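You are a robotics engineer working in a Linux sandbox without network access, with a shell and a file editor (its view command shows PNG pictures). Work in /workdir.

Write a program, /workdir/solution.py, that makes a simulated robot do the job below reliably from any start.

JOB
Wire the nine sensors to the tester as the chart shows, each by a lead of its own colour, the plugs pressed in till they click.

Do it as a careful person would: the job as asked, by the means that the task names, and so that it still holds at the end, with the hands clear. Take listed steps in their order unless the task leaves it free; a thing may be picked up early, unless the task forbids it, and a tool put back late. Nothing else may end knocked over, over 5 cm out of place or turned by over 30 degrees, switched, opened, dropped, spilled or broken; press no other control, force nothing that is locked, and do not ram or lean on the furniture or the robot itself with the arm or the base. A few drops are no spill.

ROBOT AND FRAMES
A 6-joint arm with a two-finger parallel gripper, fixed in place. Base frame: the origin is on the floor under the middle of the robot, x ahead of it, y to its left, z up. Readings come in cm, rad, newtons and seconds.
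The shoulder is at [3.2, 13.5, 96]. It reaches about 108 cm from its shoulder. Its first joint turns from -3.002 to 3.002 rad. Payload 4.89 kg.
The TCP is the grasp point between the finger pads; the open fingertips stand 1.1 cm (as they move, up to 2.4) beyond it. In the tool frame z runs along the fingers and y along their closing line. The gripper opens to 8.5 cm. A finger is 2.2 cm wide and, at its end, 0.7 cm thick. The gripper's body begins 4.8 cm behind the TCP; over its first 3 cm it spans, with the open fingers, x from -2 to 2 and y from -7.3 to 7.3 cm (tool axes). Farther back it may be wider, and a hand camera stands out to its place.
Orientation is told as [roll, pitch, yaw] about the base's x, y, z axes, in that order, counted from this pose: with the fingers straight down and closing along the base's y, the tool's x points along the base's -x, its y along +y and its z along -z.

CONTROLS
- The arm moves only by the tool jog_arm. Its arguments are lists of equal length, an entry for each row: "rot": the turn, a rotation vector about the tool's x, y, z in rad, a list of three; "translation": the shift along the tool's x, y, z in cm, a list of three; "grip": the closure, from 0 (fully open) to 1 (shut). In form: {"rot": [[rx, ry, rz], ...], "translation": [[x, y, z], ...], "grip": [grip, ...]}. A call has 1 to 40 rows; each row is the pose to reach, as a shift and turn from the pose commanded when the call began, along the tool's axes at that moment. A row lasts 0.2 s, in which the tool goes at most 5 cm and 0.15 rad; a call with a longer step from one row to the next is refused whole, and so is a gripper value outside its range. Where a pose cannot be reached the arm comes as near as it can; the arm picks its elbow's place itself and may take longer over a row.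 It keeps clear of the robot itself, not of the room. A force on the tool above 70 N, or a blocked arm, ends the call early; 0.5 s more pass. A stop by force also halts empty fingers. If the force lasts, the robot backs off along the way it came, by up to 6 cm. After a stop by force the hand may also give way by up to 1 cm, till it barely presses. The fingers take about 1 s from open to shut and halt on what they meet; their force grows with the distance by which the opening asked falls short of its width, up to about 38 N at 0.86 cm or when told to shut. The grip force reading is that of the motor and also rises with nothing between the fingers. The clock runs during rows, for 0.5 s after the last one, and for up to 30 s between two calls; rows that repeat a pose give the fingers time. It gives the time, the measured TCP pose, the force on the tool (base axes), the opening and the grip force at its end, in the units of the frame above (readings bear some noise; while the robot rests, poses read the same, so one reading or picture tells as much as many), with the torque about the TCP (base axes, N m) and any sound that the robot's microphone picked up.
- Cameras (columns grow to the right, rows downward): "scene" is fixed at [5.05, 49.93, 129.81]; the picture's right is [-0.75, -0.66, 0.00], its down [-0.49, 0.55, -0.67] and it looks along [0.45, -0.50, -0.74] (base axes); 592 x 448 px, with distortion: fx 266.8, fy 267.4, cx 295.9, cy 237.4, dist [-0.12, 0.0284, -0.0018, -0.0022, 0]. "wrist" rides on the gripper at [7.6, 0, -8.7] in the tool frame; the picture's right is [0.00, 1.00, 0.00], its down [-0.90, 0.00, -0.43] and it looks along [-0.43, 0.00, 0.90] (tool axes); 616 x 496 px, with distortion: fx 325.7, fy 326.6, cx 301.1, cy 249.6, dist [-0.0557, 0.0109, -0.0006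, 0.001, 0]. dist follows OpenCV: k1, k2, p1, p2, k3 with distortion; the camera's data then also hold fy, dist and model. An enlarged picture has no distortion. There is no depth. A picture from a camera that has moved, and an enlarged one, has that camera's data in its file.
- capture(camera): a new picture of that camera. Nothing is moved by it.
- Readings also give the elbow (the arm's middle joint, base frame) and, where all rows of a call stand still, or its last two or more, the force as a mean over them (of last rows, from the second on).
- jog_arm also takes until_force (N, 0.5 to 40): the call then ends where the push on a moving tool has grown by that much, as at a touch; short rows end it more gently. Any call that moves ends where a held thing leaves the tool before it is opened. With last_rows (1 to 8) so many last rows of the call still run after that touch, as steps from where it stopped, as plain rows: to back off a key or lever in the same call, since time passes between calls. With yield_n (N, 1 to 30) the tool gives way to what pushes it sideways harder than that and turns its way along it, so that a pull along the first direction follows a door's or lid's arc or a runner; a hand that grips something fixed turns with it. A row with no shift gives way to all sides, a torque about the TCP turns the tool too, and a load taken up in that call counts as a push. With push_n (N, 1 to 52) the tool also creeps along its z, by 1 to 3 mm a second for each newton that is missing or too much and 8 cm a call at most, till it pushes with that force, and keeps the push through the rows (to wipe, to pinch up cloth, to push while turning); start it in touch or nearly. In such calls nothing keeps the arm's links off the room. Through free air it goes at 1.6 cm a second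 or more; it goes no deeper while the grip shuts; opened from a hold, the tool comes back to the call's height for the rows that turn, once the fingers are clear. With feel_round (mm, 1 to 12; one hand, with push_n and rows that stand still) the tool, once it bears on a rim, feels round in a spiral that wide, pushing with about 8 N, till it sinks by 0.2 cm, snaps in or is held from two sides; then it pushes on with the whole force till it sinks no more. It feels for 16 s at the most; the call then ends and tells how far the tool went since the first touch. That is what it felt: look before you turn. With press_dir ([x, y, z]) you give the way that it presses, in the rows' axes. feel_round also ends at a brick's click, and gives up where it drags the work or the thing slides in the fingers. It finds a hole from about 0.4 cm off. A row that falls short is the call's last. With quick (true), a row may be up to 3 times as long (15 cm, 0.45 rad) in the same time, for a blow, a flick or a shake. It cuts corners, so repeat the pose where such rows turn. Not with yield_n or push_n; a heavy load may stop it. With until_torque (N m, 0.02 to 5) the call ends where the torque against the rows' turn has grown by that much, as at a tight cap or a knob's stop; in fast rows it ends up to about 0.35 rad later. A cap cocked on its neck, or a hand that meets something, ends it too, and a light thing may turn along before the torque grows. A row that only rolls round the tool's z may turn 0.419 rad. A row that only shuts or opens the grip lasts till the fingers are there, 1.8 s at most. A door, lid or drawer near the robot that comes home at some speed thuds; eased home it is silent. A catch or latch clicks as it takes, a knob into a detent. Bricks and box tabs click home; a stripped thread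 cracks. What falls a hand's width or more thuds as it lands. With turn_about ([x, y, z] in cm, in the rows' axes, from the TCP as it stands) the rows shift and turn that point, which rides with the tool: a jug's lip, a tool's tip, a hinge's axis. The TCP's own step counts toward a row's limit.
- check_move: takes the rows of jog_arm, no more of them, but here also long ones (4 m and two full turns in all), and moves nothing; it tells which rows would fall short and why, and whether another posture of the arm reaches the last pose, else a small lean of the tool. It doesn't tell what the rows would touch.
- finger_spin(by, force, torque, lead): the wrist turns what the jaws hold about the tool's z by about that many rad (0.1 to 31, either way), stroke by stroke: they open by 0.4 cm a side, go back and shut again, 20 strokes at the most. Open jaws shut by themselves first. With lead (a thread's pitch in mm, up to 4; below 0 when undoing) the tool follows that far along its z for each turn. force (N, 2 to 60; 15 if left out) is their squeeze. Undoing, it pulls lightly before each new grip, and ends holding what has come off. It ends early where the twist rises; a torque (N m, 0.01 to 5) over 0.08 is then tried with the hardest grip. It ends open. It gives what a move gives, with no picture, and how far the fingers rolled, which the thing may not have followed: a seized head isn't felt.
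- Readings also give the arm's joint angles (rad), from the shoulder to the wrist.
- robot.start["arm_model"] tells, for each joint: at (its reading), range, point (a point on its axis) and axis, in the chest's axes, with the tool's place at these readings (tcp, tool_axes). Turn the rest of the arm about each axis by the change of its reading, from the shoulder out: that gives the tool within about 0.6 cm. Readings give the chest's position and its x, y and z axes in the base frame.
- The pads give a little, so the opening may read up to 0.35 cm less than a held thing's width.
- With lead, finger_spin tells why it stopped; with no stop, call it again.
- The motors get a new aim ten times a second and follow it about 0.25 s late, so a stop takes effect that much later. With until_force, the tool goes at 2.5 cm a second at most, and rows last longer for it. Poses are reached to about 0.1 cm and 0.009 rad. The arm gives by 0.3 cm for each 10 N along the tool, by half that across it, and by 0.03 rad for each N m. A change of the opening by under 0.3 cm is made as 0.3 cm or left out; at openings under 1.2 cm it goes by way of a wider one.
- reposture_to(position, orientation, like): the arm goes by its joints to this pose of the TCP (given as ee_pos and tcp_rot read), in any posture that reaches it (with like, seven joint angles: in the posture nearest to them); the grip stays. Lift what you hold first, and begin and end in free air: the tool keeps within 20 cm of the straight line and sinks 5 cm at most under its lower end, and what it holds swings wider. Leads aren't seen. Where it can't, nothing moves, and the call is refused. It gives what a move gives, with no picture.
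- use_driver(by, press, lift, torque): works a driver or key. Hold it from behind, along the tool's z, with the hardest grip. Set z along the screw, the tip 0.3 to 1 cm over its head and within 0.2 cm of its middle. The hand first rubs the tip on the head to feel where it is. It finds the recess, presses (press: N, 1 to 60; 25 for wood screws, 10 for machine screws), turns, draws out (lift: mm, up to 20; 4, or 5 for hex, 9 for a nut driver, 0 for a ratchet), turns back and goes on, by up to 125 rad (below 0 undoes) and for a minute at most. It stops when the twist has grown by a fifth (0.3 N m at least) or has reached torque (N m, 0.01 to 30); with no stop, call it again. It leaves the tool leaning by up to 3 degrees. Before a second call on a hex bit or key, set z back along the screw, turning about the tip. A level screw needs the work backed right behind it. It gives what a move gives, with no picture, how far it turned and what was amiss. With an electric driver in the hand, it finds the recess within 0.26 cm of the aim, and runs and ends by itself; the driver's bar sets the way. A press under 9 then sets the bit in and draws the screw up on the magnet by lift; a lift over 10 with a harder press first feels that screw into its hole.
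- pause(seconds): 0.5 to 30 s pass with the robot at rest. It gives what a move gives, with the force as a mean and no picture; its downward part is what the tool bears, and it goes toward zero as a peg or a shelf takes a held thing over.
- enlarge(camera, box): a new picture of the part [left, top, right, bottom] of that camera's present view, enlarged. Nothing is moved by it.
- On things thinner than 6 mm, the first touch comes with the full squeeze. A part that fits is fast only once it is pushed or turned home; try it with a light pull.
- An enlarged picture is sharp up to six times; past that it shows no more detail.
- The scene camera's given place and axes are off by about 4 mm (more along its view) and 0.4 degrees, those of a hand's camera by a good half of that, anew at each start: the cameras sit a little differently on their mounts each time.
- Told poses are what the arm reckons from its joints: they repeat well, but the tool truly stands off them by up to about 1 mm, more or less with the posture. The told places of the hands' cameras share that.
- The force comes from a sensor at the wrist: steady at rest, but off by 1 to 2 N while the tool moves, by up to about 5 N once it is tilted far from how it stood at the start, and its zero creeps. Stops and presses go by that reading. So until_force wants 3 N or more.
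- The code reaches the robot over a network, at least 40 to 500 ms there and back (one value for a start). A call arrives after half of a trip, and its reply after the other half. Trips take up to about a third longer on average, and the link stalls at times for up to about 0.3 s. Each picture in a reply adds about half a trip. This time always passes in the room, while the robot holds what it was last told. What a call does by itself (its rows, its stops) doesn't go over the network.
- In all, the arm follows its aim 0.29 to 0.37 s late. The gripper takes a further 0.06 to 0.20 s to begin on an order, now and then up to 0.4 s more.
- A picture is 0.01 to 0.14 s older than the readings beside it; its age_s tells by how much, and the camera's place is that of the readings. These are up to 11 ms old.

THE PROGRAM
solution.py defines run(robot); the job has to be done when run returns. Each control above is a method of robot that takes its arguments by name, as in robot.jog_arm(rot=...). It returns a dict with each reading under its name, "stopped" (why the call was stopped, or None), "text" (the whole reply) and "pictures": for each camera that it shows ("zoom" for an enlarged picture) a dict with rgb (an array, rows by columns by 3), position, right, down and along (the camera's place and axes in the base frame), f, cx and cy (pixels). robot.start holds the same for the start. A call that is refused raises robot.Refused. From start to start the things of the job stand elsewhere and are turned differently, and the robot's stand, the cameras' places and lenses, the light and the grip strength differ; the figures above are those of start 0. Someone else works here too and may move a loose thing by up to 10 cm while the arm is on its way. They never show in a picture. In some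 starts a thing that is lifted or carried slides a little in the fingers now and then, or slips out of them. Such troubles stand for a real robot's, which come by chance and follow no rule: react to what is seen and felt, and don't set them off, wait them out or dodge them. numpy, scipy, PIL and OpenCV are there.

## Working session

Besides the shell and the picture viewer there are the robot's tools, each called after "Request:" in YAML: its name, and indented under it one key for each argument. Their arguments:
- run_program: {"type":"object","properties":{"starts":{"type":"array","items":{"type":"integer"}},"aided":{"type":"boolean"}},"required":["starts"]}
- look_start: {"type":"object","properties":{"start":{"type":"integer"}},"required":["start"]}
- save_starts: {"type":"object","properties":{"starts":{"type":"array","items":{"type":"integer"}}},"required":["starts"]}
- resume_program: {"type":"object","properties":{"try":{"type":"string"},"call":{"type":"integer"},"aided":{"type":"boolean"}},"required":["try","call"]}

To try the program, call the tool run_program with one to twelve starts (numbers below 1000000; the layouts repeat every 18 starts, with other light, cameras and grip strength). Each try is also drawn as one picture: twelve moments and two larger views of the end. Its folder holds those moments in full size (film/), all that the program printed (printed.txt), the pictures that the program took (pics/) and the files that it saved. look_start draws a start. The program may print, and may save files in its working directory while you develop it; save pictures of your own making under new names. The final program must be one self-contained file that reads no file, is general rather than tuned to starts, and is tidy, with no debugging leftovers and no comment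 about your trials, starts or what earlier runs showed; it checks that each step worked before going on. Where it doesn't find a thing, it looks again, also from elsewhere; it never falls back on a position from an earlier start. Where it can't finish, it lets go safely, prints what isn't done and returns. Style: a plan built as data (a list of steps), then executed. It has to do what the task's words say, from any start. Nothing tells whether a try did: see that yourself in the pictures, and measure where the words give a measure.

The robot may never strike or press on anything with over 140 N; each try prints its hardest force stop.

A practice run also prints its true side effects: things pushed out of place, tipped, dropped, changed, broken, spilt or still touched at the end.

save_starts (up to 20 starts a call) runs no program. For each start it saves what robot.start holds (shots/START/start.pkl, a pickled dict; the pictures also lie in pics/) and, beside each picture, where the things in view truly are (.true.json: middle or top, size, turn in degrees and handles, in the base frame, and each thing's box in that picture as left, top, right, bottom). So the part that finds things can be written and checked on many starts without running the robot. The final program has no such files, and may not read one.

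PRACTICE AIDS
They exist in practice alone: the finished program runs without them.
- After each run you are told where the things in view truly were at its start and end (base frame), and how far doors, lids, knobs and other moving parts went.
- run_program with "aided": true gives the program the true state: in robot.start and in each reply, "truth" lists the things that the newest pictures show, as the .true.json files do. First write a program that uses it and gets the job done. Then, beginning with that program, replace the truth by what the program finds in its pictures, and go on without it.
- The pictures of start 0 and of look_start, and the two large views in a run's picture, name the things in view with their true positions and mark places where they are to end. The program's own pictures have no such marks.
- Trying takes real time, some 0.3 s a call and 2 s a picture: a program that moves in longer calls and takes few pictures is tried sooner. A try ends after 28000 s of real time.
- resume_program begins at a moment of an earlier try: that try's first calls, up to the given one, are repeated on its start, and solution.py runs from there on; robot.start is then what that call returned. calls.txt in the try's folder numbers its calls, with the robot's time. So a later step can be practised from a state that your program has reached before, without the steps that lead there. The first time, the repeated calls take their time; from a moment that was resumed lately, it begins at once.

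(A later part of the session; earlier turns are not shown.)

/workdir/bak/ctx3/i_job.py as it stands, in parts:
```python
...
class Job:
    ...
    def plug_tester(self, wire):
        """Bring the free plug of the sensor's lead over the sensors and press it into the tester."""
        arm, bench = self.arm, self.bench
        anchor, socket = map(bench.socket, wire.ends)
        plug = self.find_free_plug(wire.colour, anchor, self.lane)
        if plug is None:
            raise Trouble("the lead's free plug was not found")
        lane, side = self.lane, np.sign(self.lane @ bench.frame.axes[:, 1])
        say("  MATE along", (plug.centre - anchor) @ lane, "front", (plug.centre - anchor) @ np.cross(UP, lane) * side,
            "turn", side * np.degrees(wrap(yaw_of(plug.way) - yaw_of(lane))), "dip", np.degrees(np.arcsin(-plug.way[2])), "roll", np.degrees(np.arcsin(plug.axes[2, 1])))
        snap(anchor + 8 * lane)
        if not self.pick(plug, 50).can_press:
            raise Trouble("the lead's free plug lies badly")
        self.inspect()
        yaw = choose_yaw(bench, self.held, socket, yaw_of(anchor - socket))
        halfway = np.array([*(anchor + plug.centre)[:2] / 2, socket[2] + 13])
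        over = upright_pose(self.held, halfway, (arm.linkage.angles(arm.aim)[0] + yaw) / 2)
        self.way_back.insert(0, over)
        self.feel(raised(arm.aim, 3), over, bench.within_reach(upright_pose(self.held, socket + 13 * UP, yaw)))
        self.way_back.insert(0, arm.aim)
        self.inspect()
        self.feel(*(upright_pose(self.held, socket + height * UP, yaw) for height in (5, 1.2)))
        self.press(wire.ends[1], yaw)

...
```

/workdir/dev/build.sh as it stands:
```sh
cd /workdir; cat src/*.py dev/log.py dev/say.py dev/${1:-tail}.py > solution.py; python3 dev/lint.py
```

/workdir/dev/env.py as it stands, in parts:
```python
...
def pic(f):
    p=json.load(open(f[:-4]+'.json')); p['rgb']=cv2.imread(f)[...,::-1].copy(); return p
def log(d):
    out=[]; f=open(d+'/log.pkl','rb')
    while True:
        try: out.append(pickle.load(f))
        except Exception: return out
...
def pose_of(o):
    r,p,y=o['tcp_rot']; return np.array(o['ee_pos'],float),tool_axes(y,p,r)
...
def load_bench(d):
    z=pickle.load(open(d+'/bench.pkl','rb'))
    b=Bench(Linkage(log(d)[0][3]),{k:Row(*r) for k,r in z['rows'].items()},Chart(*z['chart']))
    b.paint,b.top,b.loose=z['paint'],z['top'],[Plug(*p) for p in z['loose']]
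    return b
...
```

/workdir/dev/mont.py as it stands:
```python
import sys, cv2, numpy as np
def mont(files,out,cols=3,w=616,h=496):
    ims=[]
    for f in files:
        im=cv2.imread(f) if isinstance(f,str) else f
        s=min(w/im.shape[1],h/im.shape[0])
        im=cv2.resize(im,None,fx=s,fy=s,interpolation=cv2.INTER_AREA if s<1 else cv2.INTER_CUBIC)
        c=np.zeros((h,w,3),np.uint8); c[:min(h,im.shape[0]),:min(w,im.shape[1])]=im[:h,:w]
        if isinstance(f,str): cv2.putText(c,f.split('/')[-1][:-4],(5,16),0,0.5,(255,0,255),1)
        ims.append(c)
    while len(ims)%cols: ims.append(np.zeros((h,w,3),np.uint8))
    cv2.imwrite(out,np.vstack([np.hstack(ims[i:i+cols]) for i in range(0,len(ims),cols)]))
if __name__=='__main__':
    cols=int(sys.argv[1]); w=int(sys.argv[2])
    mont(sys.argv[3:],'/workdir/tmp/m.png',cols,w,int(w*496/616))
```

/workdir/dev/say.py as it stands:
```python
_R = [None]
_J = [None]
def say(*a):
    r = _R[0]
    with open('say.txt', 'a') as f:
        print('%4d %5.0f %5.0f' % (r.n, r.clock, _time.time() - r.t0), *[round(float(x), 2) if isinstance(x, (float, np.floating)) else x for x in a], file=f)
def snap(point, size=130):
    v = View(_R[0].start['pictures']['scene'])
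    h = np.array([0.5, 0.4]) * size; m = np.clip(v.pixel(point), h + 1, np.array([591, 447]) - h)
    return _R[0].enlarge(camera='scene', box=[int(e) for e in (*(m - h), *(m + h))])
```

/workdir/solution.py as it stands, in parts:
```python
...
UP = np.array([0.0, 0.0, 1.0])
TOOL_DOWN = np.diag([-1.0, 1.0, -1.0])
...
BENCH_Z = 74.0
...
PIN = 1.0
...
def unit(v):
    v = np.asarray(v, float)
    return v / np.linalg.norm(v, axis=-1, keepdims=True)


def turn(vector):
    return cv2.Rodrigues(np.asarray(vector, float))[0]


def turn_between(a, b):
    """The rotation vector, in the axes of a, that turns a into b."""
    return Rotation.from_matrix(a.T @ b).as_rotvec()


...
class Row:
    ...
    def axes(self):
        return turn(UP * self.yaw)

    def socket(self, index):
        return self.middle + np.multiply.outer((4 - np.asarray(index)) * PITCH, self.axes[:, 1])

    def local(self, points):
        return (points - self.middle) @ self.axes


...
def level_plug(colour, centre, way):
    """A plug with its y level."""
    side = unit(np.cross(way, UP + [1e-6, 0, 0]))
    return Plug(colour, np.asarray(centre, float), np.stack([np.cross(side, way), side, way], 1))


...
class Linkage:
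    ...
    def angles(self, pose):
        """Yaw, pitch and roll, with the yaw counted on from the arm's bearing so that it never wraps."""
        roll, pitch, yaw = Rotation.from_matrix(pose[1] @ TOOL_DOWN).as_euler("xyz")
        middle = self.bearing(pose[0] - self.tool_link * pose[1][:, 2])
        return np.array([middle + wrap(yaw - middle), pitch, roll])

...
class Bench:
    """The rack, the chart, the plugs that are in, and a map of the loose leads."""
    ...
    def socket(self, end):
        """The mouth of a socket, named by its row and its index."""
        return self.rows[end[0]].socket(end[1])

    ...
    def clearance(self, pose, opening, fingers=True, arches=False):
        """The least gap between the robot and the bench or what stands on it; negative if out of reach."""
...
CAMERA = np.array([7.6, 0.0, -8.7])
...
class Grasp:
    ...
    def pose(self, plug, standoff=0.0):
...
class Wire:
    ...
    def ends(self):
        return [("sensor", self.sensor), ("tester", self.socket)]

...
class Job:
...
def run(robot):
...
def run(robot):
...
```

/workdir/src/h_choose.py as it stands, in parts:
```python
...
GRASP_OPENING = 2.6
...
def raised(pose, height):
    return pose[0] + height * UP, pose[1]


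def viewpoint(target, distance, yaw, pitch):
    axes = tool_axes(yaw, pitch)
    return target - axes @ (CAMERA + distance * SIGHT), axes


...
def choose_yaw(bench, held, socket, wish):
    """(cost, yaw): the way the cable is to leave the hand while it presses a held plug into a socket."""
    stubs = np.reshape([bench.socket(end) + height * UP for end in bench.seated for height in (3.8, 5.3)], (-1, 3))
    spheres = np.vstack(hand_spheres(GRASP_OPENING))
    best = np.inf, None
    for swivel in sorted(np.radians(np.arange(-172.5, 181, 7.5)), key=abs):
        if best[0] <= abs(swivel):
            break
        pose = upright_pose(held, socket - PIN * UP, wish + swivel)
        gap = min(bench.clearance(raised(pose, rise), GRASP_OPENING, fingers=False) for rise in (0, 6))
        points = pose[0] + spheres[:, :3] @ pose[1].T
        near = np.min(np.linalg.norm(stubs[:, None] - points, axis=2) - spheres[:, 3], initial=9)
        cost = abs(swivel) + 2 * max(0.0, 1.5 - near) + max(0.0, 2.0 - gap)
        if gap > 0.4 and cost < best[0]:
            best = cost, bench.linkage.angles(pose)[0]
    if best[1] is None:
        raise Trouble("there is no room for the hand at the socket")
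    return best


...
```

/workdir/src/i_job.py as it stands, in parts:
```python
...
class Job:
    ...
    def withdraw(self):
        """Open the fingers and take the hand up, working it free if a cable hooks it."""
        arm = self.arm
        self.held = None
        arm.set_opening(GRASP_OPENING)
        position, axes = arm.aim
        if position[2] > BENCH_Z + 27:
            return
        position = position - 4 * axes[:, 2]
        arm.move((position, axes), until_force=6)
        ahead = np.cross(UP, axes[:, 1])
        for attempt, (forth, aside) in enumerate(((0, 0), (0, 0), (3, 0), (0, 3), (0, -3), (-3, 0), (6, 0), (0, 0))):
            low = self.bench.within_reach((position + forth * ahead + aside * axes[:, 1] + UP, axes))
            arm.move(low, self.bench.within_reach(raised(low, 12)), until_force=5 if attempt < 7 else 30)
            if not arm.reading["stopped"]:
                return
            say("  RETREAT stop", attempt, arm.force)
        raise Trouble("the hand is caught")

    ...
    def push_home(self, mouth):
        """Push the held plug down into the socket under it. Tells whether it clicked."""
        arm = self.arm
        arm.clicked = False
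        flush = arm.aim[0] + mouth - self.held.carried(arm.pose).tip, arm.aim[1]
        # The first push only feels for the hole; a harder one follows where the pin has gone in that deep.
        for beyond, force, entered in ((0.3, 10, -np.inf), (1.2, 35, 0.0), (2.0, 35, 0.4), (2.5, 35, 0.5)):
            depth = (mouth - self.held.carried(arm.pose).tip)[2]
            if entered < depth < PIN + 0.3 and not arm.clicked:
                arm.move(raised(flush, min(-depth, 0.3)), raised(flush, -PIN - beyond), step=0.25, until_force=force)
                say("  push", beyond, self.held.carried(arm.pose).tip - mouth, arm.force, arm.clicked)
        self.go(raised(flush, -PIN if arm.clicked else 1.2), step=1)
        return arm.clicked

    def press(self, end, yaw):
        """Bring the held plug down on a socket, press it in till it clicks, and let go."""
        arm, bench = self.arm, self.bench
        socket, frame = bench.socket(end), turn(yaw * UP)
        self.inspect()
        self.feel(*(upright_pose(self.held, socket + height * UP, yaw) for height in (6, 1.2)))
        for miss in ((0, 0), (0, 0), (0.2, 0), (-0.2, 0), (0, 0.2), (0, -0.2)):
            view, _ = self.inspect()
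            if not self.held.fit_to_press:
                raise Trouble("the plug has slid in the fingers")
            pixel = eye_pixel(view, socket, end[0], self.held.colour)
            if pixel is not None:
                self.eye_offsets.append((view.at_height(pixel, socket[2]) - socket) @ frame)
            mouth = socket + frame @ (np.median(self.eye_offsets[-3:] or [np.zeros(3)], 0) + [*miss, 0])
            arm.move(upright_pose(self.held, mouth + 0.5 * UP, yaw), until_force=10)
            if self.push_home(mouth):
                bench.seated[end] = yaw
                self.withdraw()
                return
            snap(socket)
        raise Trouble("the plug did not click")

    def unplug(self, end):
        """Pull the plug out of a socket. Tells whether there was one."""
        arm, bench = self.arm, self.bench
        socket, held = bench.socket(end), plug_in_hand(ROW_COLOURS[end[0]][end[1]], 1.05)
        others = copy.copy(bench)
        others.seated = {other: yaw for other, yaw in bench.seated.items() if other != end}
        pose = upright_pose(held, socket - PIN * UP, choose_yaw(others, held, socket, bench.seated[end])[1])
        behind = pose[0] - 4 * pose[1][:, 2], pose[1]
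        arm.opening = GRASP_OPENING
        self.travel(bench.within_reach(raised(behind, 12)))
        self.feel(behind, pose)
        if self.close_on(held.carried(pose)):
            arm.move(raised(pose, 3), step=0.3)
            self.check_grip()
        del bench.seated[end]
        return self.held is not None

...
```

Request:
run_program:
  starts: [0,9,10,17]
  aided: true

```text
start 0: the program crashed; ended at 27 s after 18 calls; force stops 0; side effects: none; picture: runs/015_start0/film.png
truly, at the start (base frame, cm): red lead middle [71.4, 18.1, 74.3]; red plug middle [65.7, 10.6, 74.7], turned -117.0 degrees; red plug middle [69.3, 8.9, 74.7], turned -80.0 degrees; yellow lead middle [64.3, 27.4, 74.3]; yellow plug middle [62.3, 18.1, 74.7], turned -91.0 degrees; yellow plug middle [66.3, 18.2, 74.7], turned -55.0 degrees; blue lead middle [65.9, -49.2, 74.3]; red lead middle [82.9, 28.1, 74.3]; red plug middle [78.3, 19.9, 74.7], turned -134.0 degrees; red plug middle [82.1, 18.7, 74.7], turned 93.0 degrees; yellow lead middle [66.4, -12.2, 74.3]; yellow plug middle [61.3, -4.2, 74.7], turned -66.0 degrees; yellow plug middle [65.0, -2.8, 74.7], turned -1.0 degrees; red lead middle [89.2, 28.9, 74.3]; red plug middle [86.6, 19.8, 74.7], turned 45.0 degrees; red plug middle [90.6, 19.6, 74.7], turned -62.0 degrees
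truly, at the end (base frame, cm): red lead middle [71.4, 18.1, 74.3]; red plug middle [65.7, 10.6, 74.7], turned -117.0 degrees; red plug middle [69.3, 8.9, 74.7], turned -80.0 degrees; yellow lead middle [64.3, 27.4, 74.3]; yellow plug middle [62.3, 18.1, 74.7], turned -91.0 degrees; yellow plug middle [66.3, 18.2, 74.7], turned -55.0 degrees; blue lead middle [65.9, -49.2, 74.3]; red lead middle [82.9, 28.1, 74.3]; red plug middle [78.3, 19.9, 74.7], turned -134.0 degrees; red plug middle [82.1, 18.7, 74.7], turned 93.0 degrees; yellow lead middle [66.4, -12.2, 74.3]; yellow plug middle [61.3, -4.2, 74.7], turned -66.0 degrees; yellow plug middle [65.0, -2.8, 74.7], turned -1.0 degrees; blue lead middle [82.0, -45.9, 74.3]; blue plug middle [76.7, -38.1, 74.7], turned -65.0 degrees; blue plug middle [80.4, -36.6, 74.7], turned 0.0 degrees
Traceback (most recent call last):
  File "solution.py", line 1649, in run
    _run(robot)
    ~~~~^^^^^^^
  File "solution.py", line 1608, in run
    action(*arguments)
    ~~~~~~^^^^^^^^^^^^
  File "solution.py", line 1552, in connect
    say("WIRE", wire, "curl", wire.lead.curl, wire.lead.coiled)
    ~~~^^^^^^^^^^^^^^^^^^^^^^^^^^^^^^^^^^^^^^^^^^^^^^^^^^^^^^^^
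  File "solution.py", line 1636, in say
    print('%4d %5.0f %5.0f' % (r.n, r.clock, _time.time() - r.t0), *[round(float(x), 2) if isinstance(x, (float, np.floating)) else x for x in a], file=f)
    ~~~~~^^^^^^^^^^^^^^^^^^^^^^^^^^^^^^^^^^^^^^^^^^^^^^^^^^^^^^^^^^^^^^^^^^^^^^^^^^^^^^^^^^^^^^^^^^^^^^^^^^^^^^^^^^^^^^^^^^^^^^^^^^^^^^^^^^^^^^^^^^^^^^^^^
TypeError: print() got an unexpected keyword argument 'file'

During handling of the above exception, another exception occurred:

Traceback (most recent call last):
  File "solution.py", line 1651, in run
    say(traceback.format_exc()[-600:])
    ~~~^^^^^^^^^^^^^^^^^^^^^^^^^^^^^^^
  File "solution.py", line 1636, in say
    print('%4d %5.0f %5.0f' % (r.n, r.clock, _time.time() - r.t0), *[round(float(x), 2) if isinstance(x, (float, np.floating)) else x for x in a], file=f)
    ~~~~~^^^^^^^^^^^^^^^^^^^^^^^^^^^^^^^^^^^^^^^^^^^^^^^^^^^^^^^^^^^^^^^^^^^^^^^^^^^^^^^^^^^^^^^^^^^^^^^^^^^^^^^^^^^^^^^^^^^^^^^^^^^^^^^^^^^^^^^^^^^^^^^^^
TypeError: print() got an unexpected keyword argument 'file'

start 9: the program crashed; ended at 26 s after 18 calls; force stops 0; side effects: none; picture: runs/015_start9/film.png
truly, at the start (base frame, cm): red lead middle [63.5, 19.4, 74.3]; red plug middle [62.9, 9.8, 74.7], turned 69.0 degrees; red plug middle [66.3, 11.9, 74.7], turned -119.0 degrees; yellow lead middle [60.6, 34.3, 74.3]; yellow plug middle [57.9, 25.2, 74.7], turned -107.0 degrees; yellow plug middle [61.9, 24.9, 74.7], turned 174.0 degrees; blue lead middle [67.7, -29.3, 74.6]; blue plug middle [63.4, -22.2, 74.7], turned -117.0 degrees; blue plug middle [67.2, -21.0, 74.7], turned -31.0 degrees; red lead middle [78.0, 34.4, 74.3]; red plug middle [78.0, 25.0, 74.7], turned -79.0 degrees; red plug middle [81.9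, 25.8, 74.7], turned -43.0 degrees; yellow lead middle [66.4, -18.3, 75.0]; yellow plug middle [62.5, -14.3, 74.7], turned 179.0 degrees; yellow plug middle [66.4, -13.6, 74.7], turned -145.0 degrees; blue lead middle [76.8, -44.1, 74.3]
truly, at the end (base frame, cm): red lead middle [63.5, 19.4, 74.3]; red plug middle [62.9, 9.8, 74.7], turned 69.0 degrees; red plug middle [66.3, 11.9, 74.7], turned -119.0 degrees; yellow lead middle [60.6, 34.3, 74.3]; yellow plug middle [57.9, 25.2, 74.7], turned -107.0 degrees; yellow plug middle [61.9, 24.9, 74.7], turned 174.0 degrees; blue lead middle [67.7, -29.3, 74.6]; blue plug middle [63.4, -22.2, 74.7], turned -117.0 degrees; blue plug middle [67.2, -21.0, 74.7], turned -31.0 degrees; red lead middle [78.0, 34.4, 74.3]; red plug middle [78.0, 25.0, 74.7], turned -79.0 degrees; red plug middle [81.9, 25.8, 74.7], turned -43.0 degrees; yellow lead middle [66.4, -18.3, 75.0]; yellow plug middle [62.5, -14.3, 74.7], turned 179.0 degrees; yellow plug middle [66.4, -13.6, 74.7], turned -145.0 degrees; blue lead middle [76.8, -44.1, 74.3]
Traceback (most recent call last):
  File "solution.py", line 1649, in run
    _run(robot)
    ~~~~^^^^^^^
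  File "solution.py", line 1608, in run
    action(*arguments)
    ~~~~~~^^^^^^^^^^^^
  File "solution.py", line 1552, in connect
    say("WIRE", wire, "curl", wire.lead.curl, wire.lead.coiled)
    ~~~^^^^^^^^^^^^^^^^^^^^^^^^^^^^^^^^^^^^^^^^^^^^^^^^^^^^^^^^
  File "solution.py", line 1636, in say
    print('%4d %5.0f %5.0f' % (r.n, r.clock, _time.time() - r.t0), *[round(float(x), 2) if isinstance(x, (float, np.floating)) else x for x in a], file=f)
    ~~~~~^^^^^^^^^^^^^^^^^^^^^^^^^^^^^^^^^^^^^^^^^^^^^^^^^^^^^^^^^^^^^^^^^^^^^^^^^^^^^^^^^^^^^^^^^^^^^^^^^^^^^^^^^^^^^^^^^^^^^^^^^^^^^^^^^^^^^^^^^^^^^^^^^
TypeError: print() got an unexpected keyword argument 'file'

During handling of the above exception, another exception occurred:

Traceback (most recent call last):
  File "solution.py", line 1651, in run
    say(traceback.format_exc()[-600:])
    ~~~^^^^^^^^^^^^^^^^^^^^^^^^^^^^^^^
  File "solution.py", line 1636, in say
    print('%4d %5.0f %5.0f' % (r.n, r.clock, _time.time() - r.t0), *[round(float(x), 2) if isinstance(x, (float, np.floating)) else x for x in a], file=f)
    ~~~~~^^^^^^^^^^^^^^^^^^^^^^^^^^^^^^^^^^^^^^^^^^^^^^^^^^^^^^^^^^^^^^^^^^^^^^^^^^^^^^^^^^^^^^^^^^^^^^^^^^^^^^^^^^^^^^^^^^^^^^^^^^^^^^^^^^^^^^^^^^^^^^^^^
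TypeError: print() got an unexpected keyword argument 'file'

start 10: the program crashed; ended at 32 s after 18 calls; force stops 0; side effects: none; picture: runs/015_start10/film.png
truly, at the start (base frame, cm): red lead middle [60.9, 19.4, 74.3]; red plug middle [61.0, 9.9, 74.7], turned -79.0 degrees; red plug middle [64.9, 10.8, 74.7], turned -42.0 degrees; yellow lead middle [54.6, 22.1, 74.3]; yellow plug middle [53.3, 12.7, 74.7], turned -87.0 degrees; yellow plug middle [57.3, 13.0, 74.7], turned -51.0 degrees; blue lead middle [57.9, -30.3, 74.5]; blue plug middle [59.2, -20.8, 74.7], turned 141.0 degrees; blue plug middle [62.8, -22.5, 74.7], turned -27.0 degrees; red lead middle [75.7, 29.5, 74.3]; red plug middle [69.9, 22.0, 74.7], turned -117.0 degrees; red plug middle [73.5, 20.3, 74.7], turned -81.0 degrees; yellow lead middle [56.6, -19.4, 74.5]; yellow plug middle [55.8, -13.9, 74.7], turned 60.0 degrees; yellow plug middle [59.8, -13.7, 74.7], turned -22.0 degrees; blue lead middle [74.1, -41.7, 74.3]
truly, at the end (base frame, cm): red lead middle [60.9, 19.4, 74.3]; red plug middle [61.0, 9.9, 74.7], turned -79.0 degrees; red plug middle [64.9, 10.8, 74.7], turned -42.0 degrees; yellow lead middle [54.6, 22.1, 74.3]; yellow plug middle [53.3, 12.7, 74.7], turned -87.0 degrees; yellow plug middle [57.3, 13.0, 74.7], turned -51.0 degrees; blue lead middle [57.9, -30.3, 74.5]; blue plug middle [59.2, -20.8, 74.7], turned 141.0 degrees; blue plug middle [62.8, -22.5, 74.7], turned -27.0 degrees; red lead middle [75.7, 29.5, 74.3]; red plug middle [69.9, 22.0, 74.7], turned -117.0 degrees; red plug middle [73.5, 20.3, 74.7], turned -81.0 degrees; yellow lead middle [56.6, -19.4, 74.5]; yellow plug middle [55.8, -13.9, 74.7], turned 60.0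 degrees; yellow plug middle [59.8, -13.7, 74.7], turned -22.0 degrees; blue lead middle [74.1, -41.7, 74.3]
Traceback (most recent call last):
  File "solution.py", line 1649, in run
    _run(robot)
    ~~~~^^^^^^^
  File "solution.py", line 1608, in run
    action(*arguments)
    ~~~~~~^^^^^^^^^^^^
  File "solution.py", line 1552, in connect
    say("WIRE", wire, "curl", wire.lead.curl, wire.lead.coiled)
    ~~~^^^^^^^^^^^^^^^^^^^^^^^^^^^^^^^^^^^^^^^^^^^^^^^^^^^^^^^^
  File "solution.py", line 1636, in say
    print('%4d %5.0f %5.0f' % (r.n, r.clock, _time.time() - r.t0), *[round(float(x), 2) if isinstance(x, (float, np.floating)) else x for x in a], file=f)
    ~~~~~^^^^^^^^^^^^^^^^^^^^^^^^^^^^^^^^^^^^^^^^^^^^^^^^^^^^^^^^^^^^^^^^^^^^^^^^^^^^^^^^^^^^^^^^^^^^^^^^^^^^^^^^^^^^^^^^^^^^^^^^^^^^^^^^^^^^^^^^^^^^^^^^^
TypeError: print() got an unexpected keyword argument 'file'

During handling of the above exception, another exception occurred:

Traceback (most recent call last):
  File "solution.py", line 1651, in run
    say(traceback.format_exc()[-600:])
    ~~~^^^^^^^^^^^^^^^^^^^^^^^^^^^^^^^
  File "solution.py", line 1636, in say
    print('%4d %5.0f %5.0f' % (r.n, r.clock, _time.time() - r.t0), *[round(float(x), 2) if isinstance(x, (float, np.floating)) else x for x in a], file=f)
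    ~~~~~^^^^^^^^^^^^^^^^^^^^^^^^^^^^^^^^^^^^^^^^^^^^^^^^^^^^^^^^^^^^^^^^^^^^^^^^^^^^^^^^^^^^^^^^^^^^^^^^^^^^^^^^^^^^^^^^^^^^^^^^^^^^^^^^^^^^^^^^^^^^^^^^^
TypeError: print() got an unexpected keyword argument 'file'

start 17: the program crashed; ended at 27 s after 18 calls; force stops 0; side effects: none; picture: runs/015_start17/film.png
truly, at the start (base frame, cm): red lead middle [69.4, 35.5, 74.5]; red plug middle [63.7, 28.1, 74.7], turned -39.0 degrees; red plug middle [67.3, 26.3, 74.7], turned 27.0 degrees; yellow lead middle [52.2, 37.1, 74.3]; yellow plug middle [54.3, 27.9, 74.7], turned -97.0 degrees; yellow plug middle [57.9, 29.6, 74.7], turned -55.0 degrees; blue lead middle [57.9, -22.6, 74.4]; blue plug middle [58.7, -13.2, 74.7], turned -168.0 degrees; blue plug middle [62.6, -14.2, 74.7], turned 172.0 degrees; red lead middle [70.7, 40.6, 75.7]; red plug middle [71.2, 31.2, 74.9], turned -173.0 degrees; red plug middle [73.4, 32.1, 74.9], turned -163.0 degrees; yellow lead middle [59.6, -5.6, 74.3]; yellow plug middle [55.1, 2.7, 74.7], turned 90.0 degrees; yellow plug middle [59.0, 3.8, 74.7], turned -83.0 degrees; blue lead middle [74.2, -34.0, 74.3]
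truly, at the end (base frame, cm): red lead middle [69.4, 35.5, 74.5]; red plug middle [63.7, 28.1, 74.7], turned -39.0 degrees; red plug middle [67.3, 26.3, 74.7], turned 27.0 degrees; yellow lead middle [52.2, 37.1, 74.3]; yellow plug middle [54.3, 27.9, 74.7], turned -97.0 degrees; yellow plug middle [57.9, 29.6, 74.7], turned -55.0 degrees; blue lead middle [57.9, -22.6, 74.4]; blue plug middle [58.7, -13.2, 74.7], turned -168.0 degrees; blue plug middle [62.6, -14.2, 74.7], turned 172.0 degrees; red lead middle [70.7, 40.6, 75.7]; red plug middle [71.2, 31.2, 74.9], turned -173.0 degrees; red plug middle [73.4, 32.1, 74.9], turned -163.0 degrees; yellow lead middle [59.6, -5.6, 74.3]; yellow plug middle [55.1, 2.7, 74.7], turned 90.0 degrees; yellow plug middle [59.0, 3.8, 74.7], turned -83.0 degrees; blue lead middle [74.2, -34.0, 74.3]
Traceback (most recent call last):
  File "solution.py", line 1649, in run
    _run(robot)
    ~~~~^^^^^^^
  File "solution.py", line 1608, in run
    action(*arguments)
    ~~~~~~^^^^^^^^^^^^
  File "solution.py", line 1552, in connect
    say("WIRE", wire, "curl", wire.lead.curl, wire.lead.coiled)
    ~~~^^^^^^^^^^^^^^^^^^^^^^^^^^^^^^^^^^^^^^^^^^^^^^^^^^^^^^^^
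  File "solution.py", line 1636, in say
    print('%4d %5.0f %5.0f' % (r.n, r.clock, _time.time() - r.t0), *[round(float(x), 2) if isinstance(x, (float, np.floating)) else x for x in a], file=f)
    ~~~~~^^^^^^^^^^^^^^^^^^^^^^^^^^^^^^^^^^^^^^^^^^^^^^^^^^^^^^^^^^^^^^^^^^^^^^^^^^^^^^^^^^^^^^^^^^^^^^^^^^^^^^^^^^^^^^^^^^^^^^^^^^^^^^^^^^^^^^^^^^^^^^^^^
TypeError: print() got an unexpected keyword argument 'file'

During handling of the above exception, another exception occurred:

Traceback (most recent call last):
  File "solution.py", line 1651, in run
    say(traceback.format_exc()[-600:])
    ~~~^^^^^^^^^^^^^^^^^^^^^^^^^^^^^^^
  File "solution.py", line 1636, in say
    print('%4d %5.0f %5.0f' % (r.n, r.clock, _time.time() - r.t0), *[round(float(x), 2) if isinstance(x, (float, np.floating)) else x for x in a], file=f)
    ~~~~~^^^^^^^^^^^^^^^^^^^^^^^^^^^^^^^^^^^^^^^^^^^^^^^^^^^^^^^^^^^^^^^^^^^^^^^^^^^^^^^^^^^^^^^^^^^^^^^^^^^^^^^^^^^^^^^^^^^^^^^^^^^^^^^^^^^^^^^^^^^^^^^^^
TypeError: print() got an unexpected keyword argument 'file'
```

```bash
cd /workdir && sed -i "s/        print('%4d/        _print('%4d/" dev/say.py && cat > dev/mock.py <<'E'
"""kinematic smoke test: python3 dev/mock.py layout [failure rate] [seed]"""
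import os,sys
exec(open('/workdir/dev/env.py').read())
K=int(sys.argv[1]); P=float(sys.argv[2]) if len(sys.argv)>2 else 0; rng=np.random.default_rng(int(sys.argv[3]) if len(sys.argv)>3 else 0)
D=f'/workdir/runs/012_start{K}'
exec(open('/workdir/solution.py').read())
os.makedirs(f'/workdir/tmp/mock{K}',exist_ok=True); os.chdir(f'/workdir/tmp/mock{K}'); open('say.txt','w')
B=load_bench(D); L0=list(B.loose); paint0=B.paint.copy(); PIC=pic(D+'/pics/000_wrist.png')
class Mock:
    class Refused(Exception): pass
    def __init__(s):
        s.start=log(D)[0][3]; s.start['pictures']={'wrist':PIC,'scene':pic(D+'/pics/000_scene.png')}; s.pose=pose_of(s.start)
    def jog_arm(s,rot,translation,grip,until_force=None,**k):
        p,R=s.pose; assert len(rot)<=40
        poses=[(p+R@t,R@turn(r)) for r,t in zip(rot,translation)]
        for a,b in zip([s.pose]+poses,poses): assert np.linalg.norm(a[0]-b[0])<=5 and np.linalg.norm(turn_between(a[1],b[1]))<=0.15
        c=[B.clearance(q,2.6,fingers=False) for q in poses]
        if min(c)<0.3: q=poses[np.argmin(c)]; say('CLEAR',min(c),B.frame.local(q[0]).round(),np.degrees(B.linkage.angles(q)).round())
        s.pose=poses[-1]
        stop='x' if until_force and rng.random()<P/4 else None
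        return dict(ee_pos=s.pose[0],tcp_rot=Rotation.from_matrix(s.pose[1]@TOOL_DOWN).as_euler('xyz'),ft_force=[0,0,0],width=(1.3 if rng.random()>P/8 else 0) if grip[-1]==1 else 8.5*(1-grip[-1]),heard='snap' if until_force==35 and rng.random()>P else None,stopped=stop,text='',clock=0)
    def capture(s,camera,box=None):
        p,R=s.pose; q=dict(PIC,position=p+R@CAMERA,right=R@[0,1,0],down=R@[-.9,0,-.43],along=R@[-.43,0,.9])
        return dict(pictures={'wrist':q,'zoom':q})
    enlarge=capture
def survey(s): s.bench=B
Job.survey=survey
Bench.update=lambda s,v: P and (setattr(s,'loose',list(L0)))
if len(sys.argv)>2: choose_order=lambda b:[4,2,7,8,1,6,5,0,3]
plug_up_close=lambda v,p: p if rng.random()>P else None
gripped_plug=lambda v,pose,g,r: g if rng.random()>P else None
def plugs_in_space(views,colour,heights,dips,allowed):
    w=sys._getframe(2).f_locals['wire']
    if w.lane is None or rng.random()<P: return []
    a=B.socket(w.ends[0])
    if len(heights)>9: return [level_plug(colour,a-4*B.frame.axes[:,0],unit([-.3,0,-1]))]
    return [level_plug(colour,[*(a+20.5*w.lane)[:2],74.7],turn(-0.35*np.sign(w.lane@B.frame.axes[:,1])*UP)@w.lane)]
_j,_s=joined,stands
joined=lambda *a:(_j(*a),rng.random()>P)[1]
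stands=lambda *a:(_s(*a),rng.random()>P*5)[1]
run(Mock())
os.system(f'python3 /workdir/dev/brief.py /workdir/tmp/mock{K}')
E
sh dev/build.sh; (python3 dev/mock.py 10 > tmp/o1 & python3 dev/mock.py 0 > tmp/o2 & python3 dev/mock.py 15 > tmp/o3 & python3 dev/mock.py 9 0.17 > tmp/o4; wait); cat tmp/o1 tmp/o2 tmp/o3; cut -c1-330 tmp/o4 | tail -22
```

```text
Traceback (most recent call last):
  File "/workdir/dev/brief.py", line 13, in <module>
    elif t=='pick': out+=f" P{float(w[4]):.0f}"+(f"/c{float(w[5]):.0f}" if float(w[5])>1.5 else '')+(f"/m{flat:.1f},{close:.1f}" if flat<0.75 else '')
                                                                                                                                    ^^^^
NameError: name 'flat' is not defined. Did you mean: 'float'?
Traceback (most recent call last):
  File "/workdir/dev/brief.py", line 13, in <module>
    elif t=='pick': out+=f" P{float(w[4]):.0f}"+(f"/c{float(w[5]):.0f}" if float(w[5])>1.5 else '')+(f"/m{flat:.1f},{close:.1f}" if flat<0.75 else '')
                                                                                                                                    ^^^^
NameError: name 'flat' is not defined. Did you mean: 'float'?
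Traceback (most recent call last):
  File "/workdir/dev/brief.py", line 13, in <module>
    elif t=='pick': out+=f" P{float(w[4]):.0f}"+(f"/c{float(w[5]):.0f}" if float(w[5])>1.5 else '')+(f"/m{flat:.1f},{close:.1f}" if flat<0.75 else '')
                                                                                                                                    ^^^^
NameError: name 'flat' is not defined. Did you mean: 'float'?
Traceback (most recent call last):
  File "/workdir/dev/brief.py", line 13, in <module>
    elif t=='pick': out+=f" P{float(w[4]):.0f}"+(f"/c{float(w[5]):.0f}" if float(w[5])>1.5 else '')+(f"/m{flat:.1f},{close:.1f}" if flat<0.75 else '')
                                                                                                                                    ^^^^
NameError: name 'flat' is not defined. Did you mean: 'float'?
```

```bash
cd /workdir && sed -i '1a flat=1' dev/brief.py; python3 dev/brief.py tmp/mock10 tmp/mock9 | cut -c1-400 | head -24
```

```text
== tmp/mock10
[0] 3-G c1: P60 -1.3* y-105/-116 M<27>(20 -0 t-20) P50/c6 y116 <36>CLEAR -99.0 [ 12. -10. 10.] [116. -38. 0.] -1.3* <43>CLEAR -99.0 [ 13. -12. 7.] [116. -38. 0.]
[49] 5-F c1: P60 -1.3* y-105/-116 M<76>(20 0 t-20) P50 y-141/1 <85>CLEAR -99.0 [12. -3. 10.] [-141. -40. -0.] -1.3* <92>CLEAR -99.0 [14. -1. 7.] [-141. -40. -0.]
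[98] 8-E c-1: P60 -1.3* y105/124 M<125>(20 0 t-20) P50 y-131 -1.3*
[147] 9-H c-1: P60 -1.3* y105/124 M<174>(20 0 t-20) P50 y103/2 -1.3*
[196] 2-D c1: P60 -1.3* y-105/-128 M<223>(20 -0 t-20) P50 y-135/1 -1.3* <239>CLEAR -99.0 [14. 7. 7.] [-135. -40. 0.]
[245] 7-C c-1: P60 -1.3 -1.3 -1.3 -1.3 -1.3 -1.3 !<288>plug_did_not_click
[307] 7-C c1: P60 -1.3* y-105/-128 M<334>(20 -0 t-20) P50 y-123 -1.3*
[356] 1-B c1: P0/c5 P60 -1.3* y-105/-124 M<399>(20 0 t-20) P50 y-126/1 -1.3* <415>CLEAR -99.0 [13. 16. 7.] [-126. -40. 0.]
[423] 6-J c1: P60 -1.3 <439>CLEAR 0.24 [ 0. -2. 2.] [-82. -30. -0.]* y-82/-124 M<450>(20 0 t-20) P50 y101 -1.3* <466>CLEAR -99.0 [ 11. -20. 7.] [101. -40. -0.] !<510>can_be_got_at !<550>can_be_got_at !<590>can_be_got_at !<630>can_be_got_at !<670>can_be_got_at !<710>can_be_got_at !<750>can_be_got_at <752>PRINT Wiring 4-A: it did not work in several attempts. D0 D0 D0 D0 !<798>can_be_got_at !<838>ca
== tmp/mock9
[0] 5-F c-1C: P60 <5>MISS [ 0. -0. 0.] 0 !<5>hold_of_the_plug
[11] 5-F c1: P60 !<17>out_of_the_fingers R
[26] 5-F c1: P60 P60 -1.3>-2.2 -1.3>-2.2 -1.3* y-105/-132 M<81>(20 -0 t-20) P-30/c16 P50/c2 P50/c2 y99/1 <115>STOP [0. 0. 0.] x [ 86.68 -11.97 86.36] [ -0. -41. 99.] !<115>is_in_the_way M<130>(20 -0 t-20) P-30/c16 P50/c2 y99/1 -1.3>-2.2 -1.3*
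[172] 3-G c1: P60 -1.3* y-105/-116 <199>UNJOINED [ -8.99 -10.43 -5.99] M<205>(2 4 t64 d73 r-0) P55/c2 y101 -1.3*
[227] 8-E c-1: !<230>not_where_it_was
[236] 8-E c-1: !<239>not_where_it_was
[245] 8-E c1: P60 -1.3* y-105/-124 M<272>(20 0 t-20) P50 y-116 -1.3*
[294] 9-H c-1: P55/c2 -1.3 -1.3 -1.3 -1.3 -1.3 -1.3 !<337>plug_did_not_click
[356] 9-H c-1: P55/c2 -1.3 -1.3 -1.3 -1.3 -1.3 -1.3 !<399>plug_did_not_click R
[419] 9-H c-1: P55/c2 -1.3 -1.3 -1.3 -1.3 -1.3 -1.3 !<462>plug_did_not_click
[481] 9-H c-1: P55/c2 -1.3 -1.3 -1.3 -1.3 !<513>out_of_the_fingers
[523] 9-H c-1: P55/c2 -1.3* y105/124 M<550>(20 -0 t-20) P50 y88/2 -1.3*
[572] 2-D c1: P60 P60 -1.3 -1.3 -1.3 -1.3 -1.3 -1.3 !<631>plug_did_not_click
```

```bash
cd /workdir && python3 - <<'E'
def sub(f,a,b,n=1):
    s=open(f).read(); assert s.count(a)>=1,(f,a); open(f,'w').write(s.replace(a,b,n))
sub('src/h_choose.py','''        gap = min(bench.clearance(raised(pose, rise), GRASP_OPENING, fingers=False) for rise in (0, 6))
        points''','''        gap = min(bench.clearance(p, GRASP_OPENING, fingers=False) for p in (pose, raised(pose, 6), backed(pose, 3)))
        points''')
sub('src/h_choose.py','''def viewpoint(''','''def backed(pose, distance):
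    return pose[0] - distance * pose[1][:, 2], pose[1]


def viewpoint(''')
sub('src/i_job.py','for height in (6, 1.2)','for height in (5, 1.2)')
sub('src/i_job.py','''        behind = pose[0] - 4 * pose[1][:, 2], pose[1]
''','''        behind = backed(pose, 4)
''')
sub('src/i_job.py','''        position, axes = arm.aim
        if position[2] > BENCH_Z + 27:
            return
        position = position - 4 * axes[:, 2]
''','''        position, axes = backed(arm.aim, 4)
        if position[2] > BENCH_Z + 30:
            return
''')
sub('src/i_job.py','depth < PIN + 0.3','depth < PIN + 0.35')
E
sh dev/build.sh; python3 dev/mock.py 11 0 | cut -c1-300
```

```text
== /workdir/tmp/mock11
[0] 5-F c1: P60/c2 -1.3* y-105/-124 M<27>(20 -0 t-20) P50 y92/1 -1.3*
[49] 3-G c1: P60 -1.3* y-105/-124 M<76>(20 -0 t-20) P50 y86 -1.3*
[98] 8-E c-1: P60 -1.3* y105/124 M<125>(20 0 t-20) P50 y-101 -1.3* <141>CLEAR -99.0 [11. 4. 7.] [-101. -40. -0.]
[147] 9-H c-1: P60 -1.3* y105/124 M<174>(20 0 t-20) P50 y81/2 -1.3*
[196] 2-D c1: P60 -1.3* y-105/-124 M<223>(20 -0 t-20) P50 y-97/2 -1.3*
[245] 7-C c1: P60 -1.3* y-105/-124 M<272>(20 -0 t-20) P50 y-93 -1.3*
[294] 6-J c1: P0/c5 P60 -1.3* y-90/-124 M<337>(20 -0 t-20) P50 y79 -1.3*
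[361] 1-B c1: P60 -1.3* y-105/-124 M<388>(20 -0 t-20) P50 y-88/2 -1.3*
[410] 4-A c1: P-15/c7 P60 -1.3 <442>CLEAR 0.23 [-0. 6. 2.] [-98. -30. -0.]* y-98/-124 M<453>(20 -0 t-20) P50 y-86 -1.3* D0 D0 D0 D0 <481>PRINT All nine sensors are wired.  end ['481', '0', '5']
```

Request:
run_program:
  starts: [0,9,10,17]
  aided: true

```text
start 0: the program ran to its end; ended at 1547 s after 578 calls; force stops 0; side effects: none; picture: runs/016_start0/film.png
truly, at the start (base frame, cm): red lead middle [71.4, 18.1, 74.3]; red plug middle [65.7, 10.6, 74.7], turned -117.0 degrees; red plug middle [69.3, 8.9, 74.7], turned -80.0 degrees; yellow lead middle [64.3, 27.4, 74.3]; yellow plug middle [62.3, 18.1, 74.7], turned -91.0 degrees; yellow plug middle [66.3, 18.2, 74.7], turned -55.0 degrees; blue lead middle [65.9, -49.2, 74.3]; red lead middle [82.9, 28.1, 74.3]; red plug middle [78.3, 19.9, 74.7], turned -134.0 degrees; red plug middle [82.1, 18.7, 74.7], turned 93.0 degrees; yellow lead middle [66.4, -12.2, 74.3]; yellow plug middle [61.3, -4.2, 74.7], turned -66.0 degrees; yellow plug middle [65.0, -2.8, 74.7], turned -1.0 degrees; red lead middle [89.2, 28.9, 74.3]; red plug middle [86.6, 19.8, 74.7], turned 45.0 degrees; red plug middle [90.6, 19.6, 74.7], turned -62.0 degrees
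truly, at the end (base frame, cm): red lead middle [79.0, -5.5, 84.0]; red plug middle [75.5, -14.0, 82.0], turned -75.0 degrees; red plug middle [86.0, 2.0, 82.4], turned 63.0 degrees; yellow lead middle [77.9, -9.9, 85.6]; yellow plug middle [75.5, -18.0, 82.0], turned -75.0 degrees; yellow plug middle [86.0, -6.0, 82.4], turned 87.0 degrees; blue lead middle [78.0, -7.4, 86.8]; blue plug middle [75.5, 2.0, 82.0], turned -91.0 degrees; blue plug middle [86.0, -14.0, 82.4], turned 93.0 degrees; red lead middle [80.8, 4.4, 84.6]; red plug middle [86.0, 10.0, 82.4], turned 72.0 degrees; red plug middle [75.5, -2.0, 82.0], turned 75.0 degrees; yellow lead middle [78.1, -0.3, 83.2]; yellow plug middle [75.5, 6.0, 82.0], turned -105.0 degrees; yellow plug middle [86.0, -2.0, 82.4], turned 90.0 degrees; blue lead middle [82.3, -18.9, 85.0]

start 9: the program ran to its end; ended at 1932 s after 720 calls; force stops 0; side effects: none; picture: runs/016_start9/film.png
truly, at the start (base frame, cm): red lead middle [63.5, 19.4, 74.3]; red plug middle [62.9, 9.8, 74.7], turned 69.0 degrees; red plug middle [66.3, 11.9, 74.7], turned -119.0 degrees; yellow lead middle [60.6, 34.3, 74.3]; yellow plug middle [57.9, 25.2, 74.7], turned -107.0 degrees; yellow plug middle [61.9, 24.9, 74.7], turned 174.0 degrees; blue lead middle [67.7, -29.3, 74.6]; blue plug middle [63.4, -22.2, 74.7], turned -117.0 degrees; blue plug middle [67.2, -21.0, 74.7], turned -31.0 degrees; red lead middle [78.0, 34.4, 74.3]; red plug middle [78.0, 25.0, 74.7], turned -79.0 degrees; red plug middle [81.9, 25.8, 74.7], turned -43.0 degrees; yellow lead middle [66.4, -18.3, 75.0]; yellow plug middle [62.5, -14.3, 74.7], turned 179.0 degrees; yellow plug middle [66.4, -13.6, 74.7], turned -145.0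 degrees; blue lead middle [76.8, -44.1, 74.3]
truly, at the end (base frame, cm): red lead middle [83.7, -7.0, 86.6]; red plug middle [75.5, -14.0, 82.1], turned -76.0 degrees; red plug middle [86.0, 2.0, 82.4], turned -109.0 degrees; yellow lead middle [77.1, -9.4, 85.1]; yellow plug middle [75.5, -18.0, 82.0], turned -76.0 degrees; yellow plug middle [85.9, -6.0, 82.4], turned 62.0 degrees; blue lead middle [78.0, -7.2, 86.4]; blue plug middle [75.4, 2.0, 82.1], turned -90.0 degrees; blue plug middle [86.0, -14.0, 82.4], turned 25.0 degrees; red lead middle [83.4, 7.3, 85.7]; red plug middle [86.0, 6.0, 82.4], turned 69.0 degrees; red plug middle [75.5, 10.0, 82.0], turned 76.0 degrees; yellow lead middle [76.1, 5.5, 82.6]; yellow plug middle [77.3, 3.8, 77.9], turned -91.0 degrees; yellow plug middle [75.4, 6.1, 82.1], turned -105.0 degrees; blue lead middle [76.8, -44.1, 74.3]

start 10: the program ran to its end; ended at 2011 s after 673 calls; force stops 0; side effects: none; picture: runs/016_start10/film.png
truly, at the start (base frame, cm): red lead middle [60.9, 19.4, 74.3]; red plug middle [61.0, 9.9, 74.7], turned -79.0 degrees; red plug middle [64.9, 10.8, 74.7], turned -42.0 degrees; yellow lead middle [54.6, 22.1, 74.3]; yellow plug middle [53.3, 12.7, 74.7], turned -87.0 degrees; yellow plug middle [57.3, 13.0, 74.7], turned -51.0 degrees; blue lead middle [57.9, -30.3, 74.5]; blue plug middle [59.2, -20.8, 74.7], turned 141.0 degrees; blue plug middle [62.8, -22.5, 74.7], turned -27.0 degrees; red lead middle [75.7, 29.5, 74.3]; red plug middle [69.9, 22.0, 74.7], turned -117.0 degrees; red plug middle [73.5, 20.3, 74.7], turned -81.0 degrees; yellow lead middle [56.6, -19.4, 74.5]; yellow plug middle [55.8, -13.9, 74.7], turned 60.0 degrees; yellow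 plug middle [59.8, -13.7, 74.7], turned -22.0 degrees; blue lead middle [74.1, -41.7, 74.3]
truly, at the end (base frame, cm): red lead middle [72.7, -4.1, 83.3]; red plug middle [81.0, 2.0, 82.4], turned -34.0 degrees; yellow lead middle [76.5, 1.2, 85.8]; yellow plug middle [81.0, -2.0, 82.4], turned -52.0 degrees; red lead middle [78.6, 7.2, 85.5]; red plug middle [81.0, 6.0, 82.4], turned 55.0 degrees; red plug middle [70.5, 10.0, 82.0], turned 75.0 degrees; blue lead middle [77.9, -19.4, 86.1]; blue plug middle [70.5, -22.0, 82.0], turned 105.0 degrees; red lead middle [68.3, 2.8, 78.7]; red plug middle [60.8, 11.6, 74.8], turned 85.0 degrees; yellow plug middle [70.5, -18.0, 82.0], turned 104.0 degrees; blue lead middle [72.7, -18.3, 87.3]; blue plug middle [81.0, -22.0, 82.4], turned 102.0 degrees

start 17: the program ran to its end; ended at 2005 s after 763 calls; force stops 0; side effects: pt lead3 b is still touched; pt lead2 is still touched; pt lead8 is still touched; picture: runs/016_start17/film.png
truly, at the start (base frame, cm): red lead middle [69.4, 35.5, 74.5]; red plug middle [63.7, 28.1, 74.7], turned -39.0 degrees; red plug middle [67.3, 26.3, 74.7], turned 27.0 degrees; yellow lead middle [52.2, 37.1, 74.3]; yellow plug middle [54.3, 27.9, 74.7], turned -97.0 degrees; yellow plug middle [57.9, 29.6, 74.7], turned -55.0 degrees; blue lead middle [57.9, -22.6, 74.4]; blue plug middle [58.7, -13.2, 74.7], turned -168.0 degrees; blue plug middle [62.6, -14.2, 74.7], turned 172.0 degrees; red lead middle [70.7, 40.6, 75.7]; red plug middle [71.2, 31.2, 74.9], turned -173.0 degrees; red plug middle [73.4, 32.1, 74.9], turned -163.0 degrees; yellow lead middle [59.6, -5.6, 74.3]; yellow plug middle [55.1, 2.7, 74.7], turned 90.0 degrees; yellow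 plug middle [59.0, 3.8, 74.7], turned -83.0 degrees; blue lead middle [74.2, -34.0, 74.3]
truly, at the end (base frame, cm): red lead middle [53.3, 3.9, 75.6]; red plug middle [58.9, -4.4, 75.7], turned -34.0 degrees; red plug middle [60.1, 14.3, 74.7], turned 137.0 degrees; yellow lead middle [64.0, 2.4, 82.1]; yellow plug middle [58.9, 3.3, 74.7], turned -102.0 degrees; yellow plug middle [70.5, 4.0, 82.2], turned 106.0 degrees; blue lead middle [75.7, 3.4, 85.7]; blue plug middle [81.0, -4.0, 82.4], turned 115.0 degrees; blue plug middle [70.5, 12.0, 82.0], turned 105.0 degrees; red lead middle [65.5, -11.1, 80.0]; red plug middle [62.9, -23.7, 74.7], turned -174.0 degrees; red plug middle [70.5, -4.0, 82.3], turned 91.0 degrees; yellow lead middle [72.6, -0.6, 83.8]; yellow plug middle [70.5, -7.9, 82.1], turned 104.0 degrees; blue lead middle [78.3, -9.1, 85.3]; blue plug middle [81.0, -8.0, 82.4], turned 117.0 degrees
```

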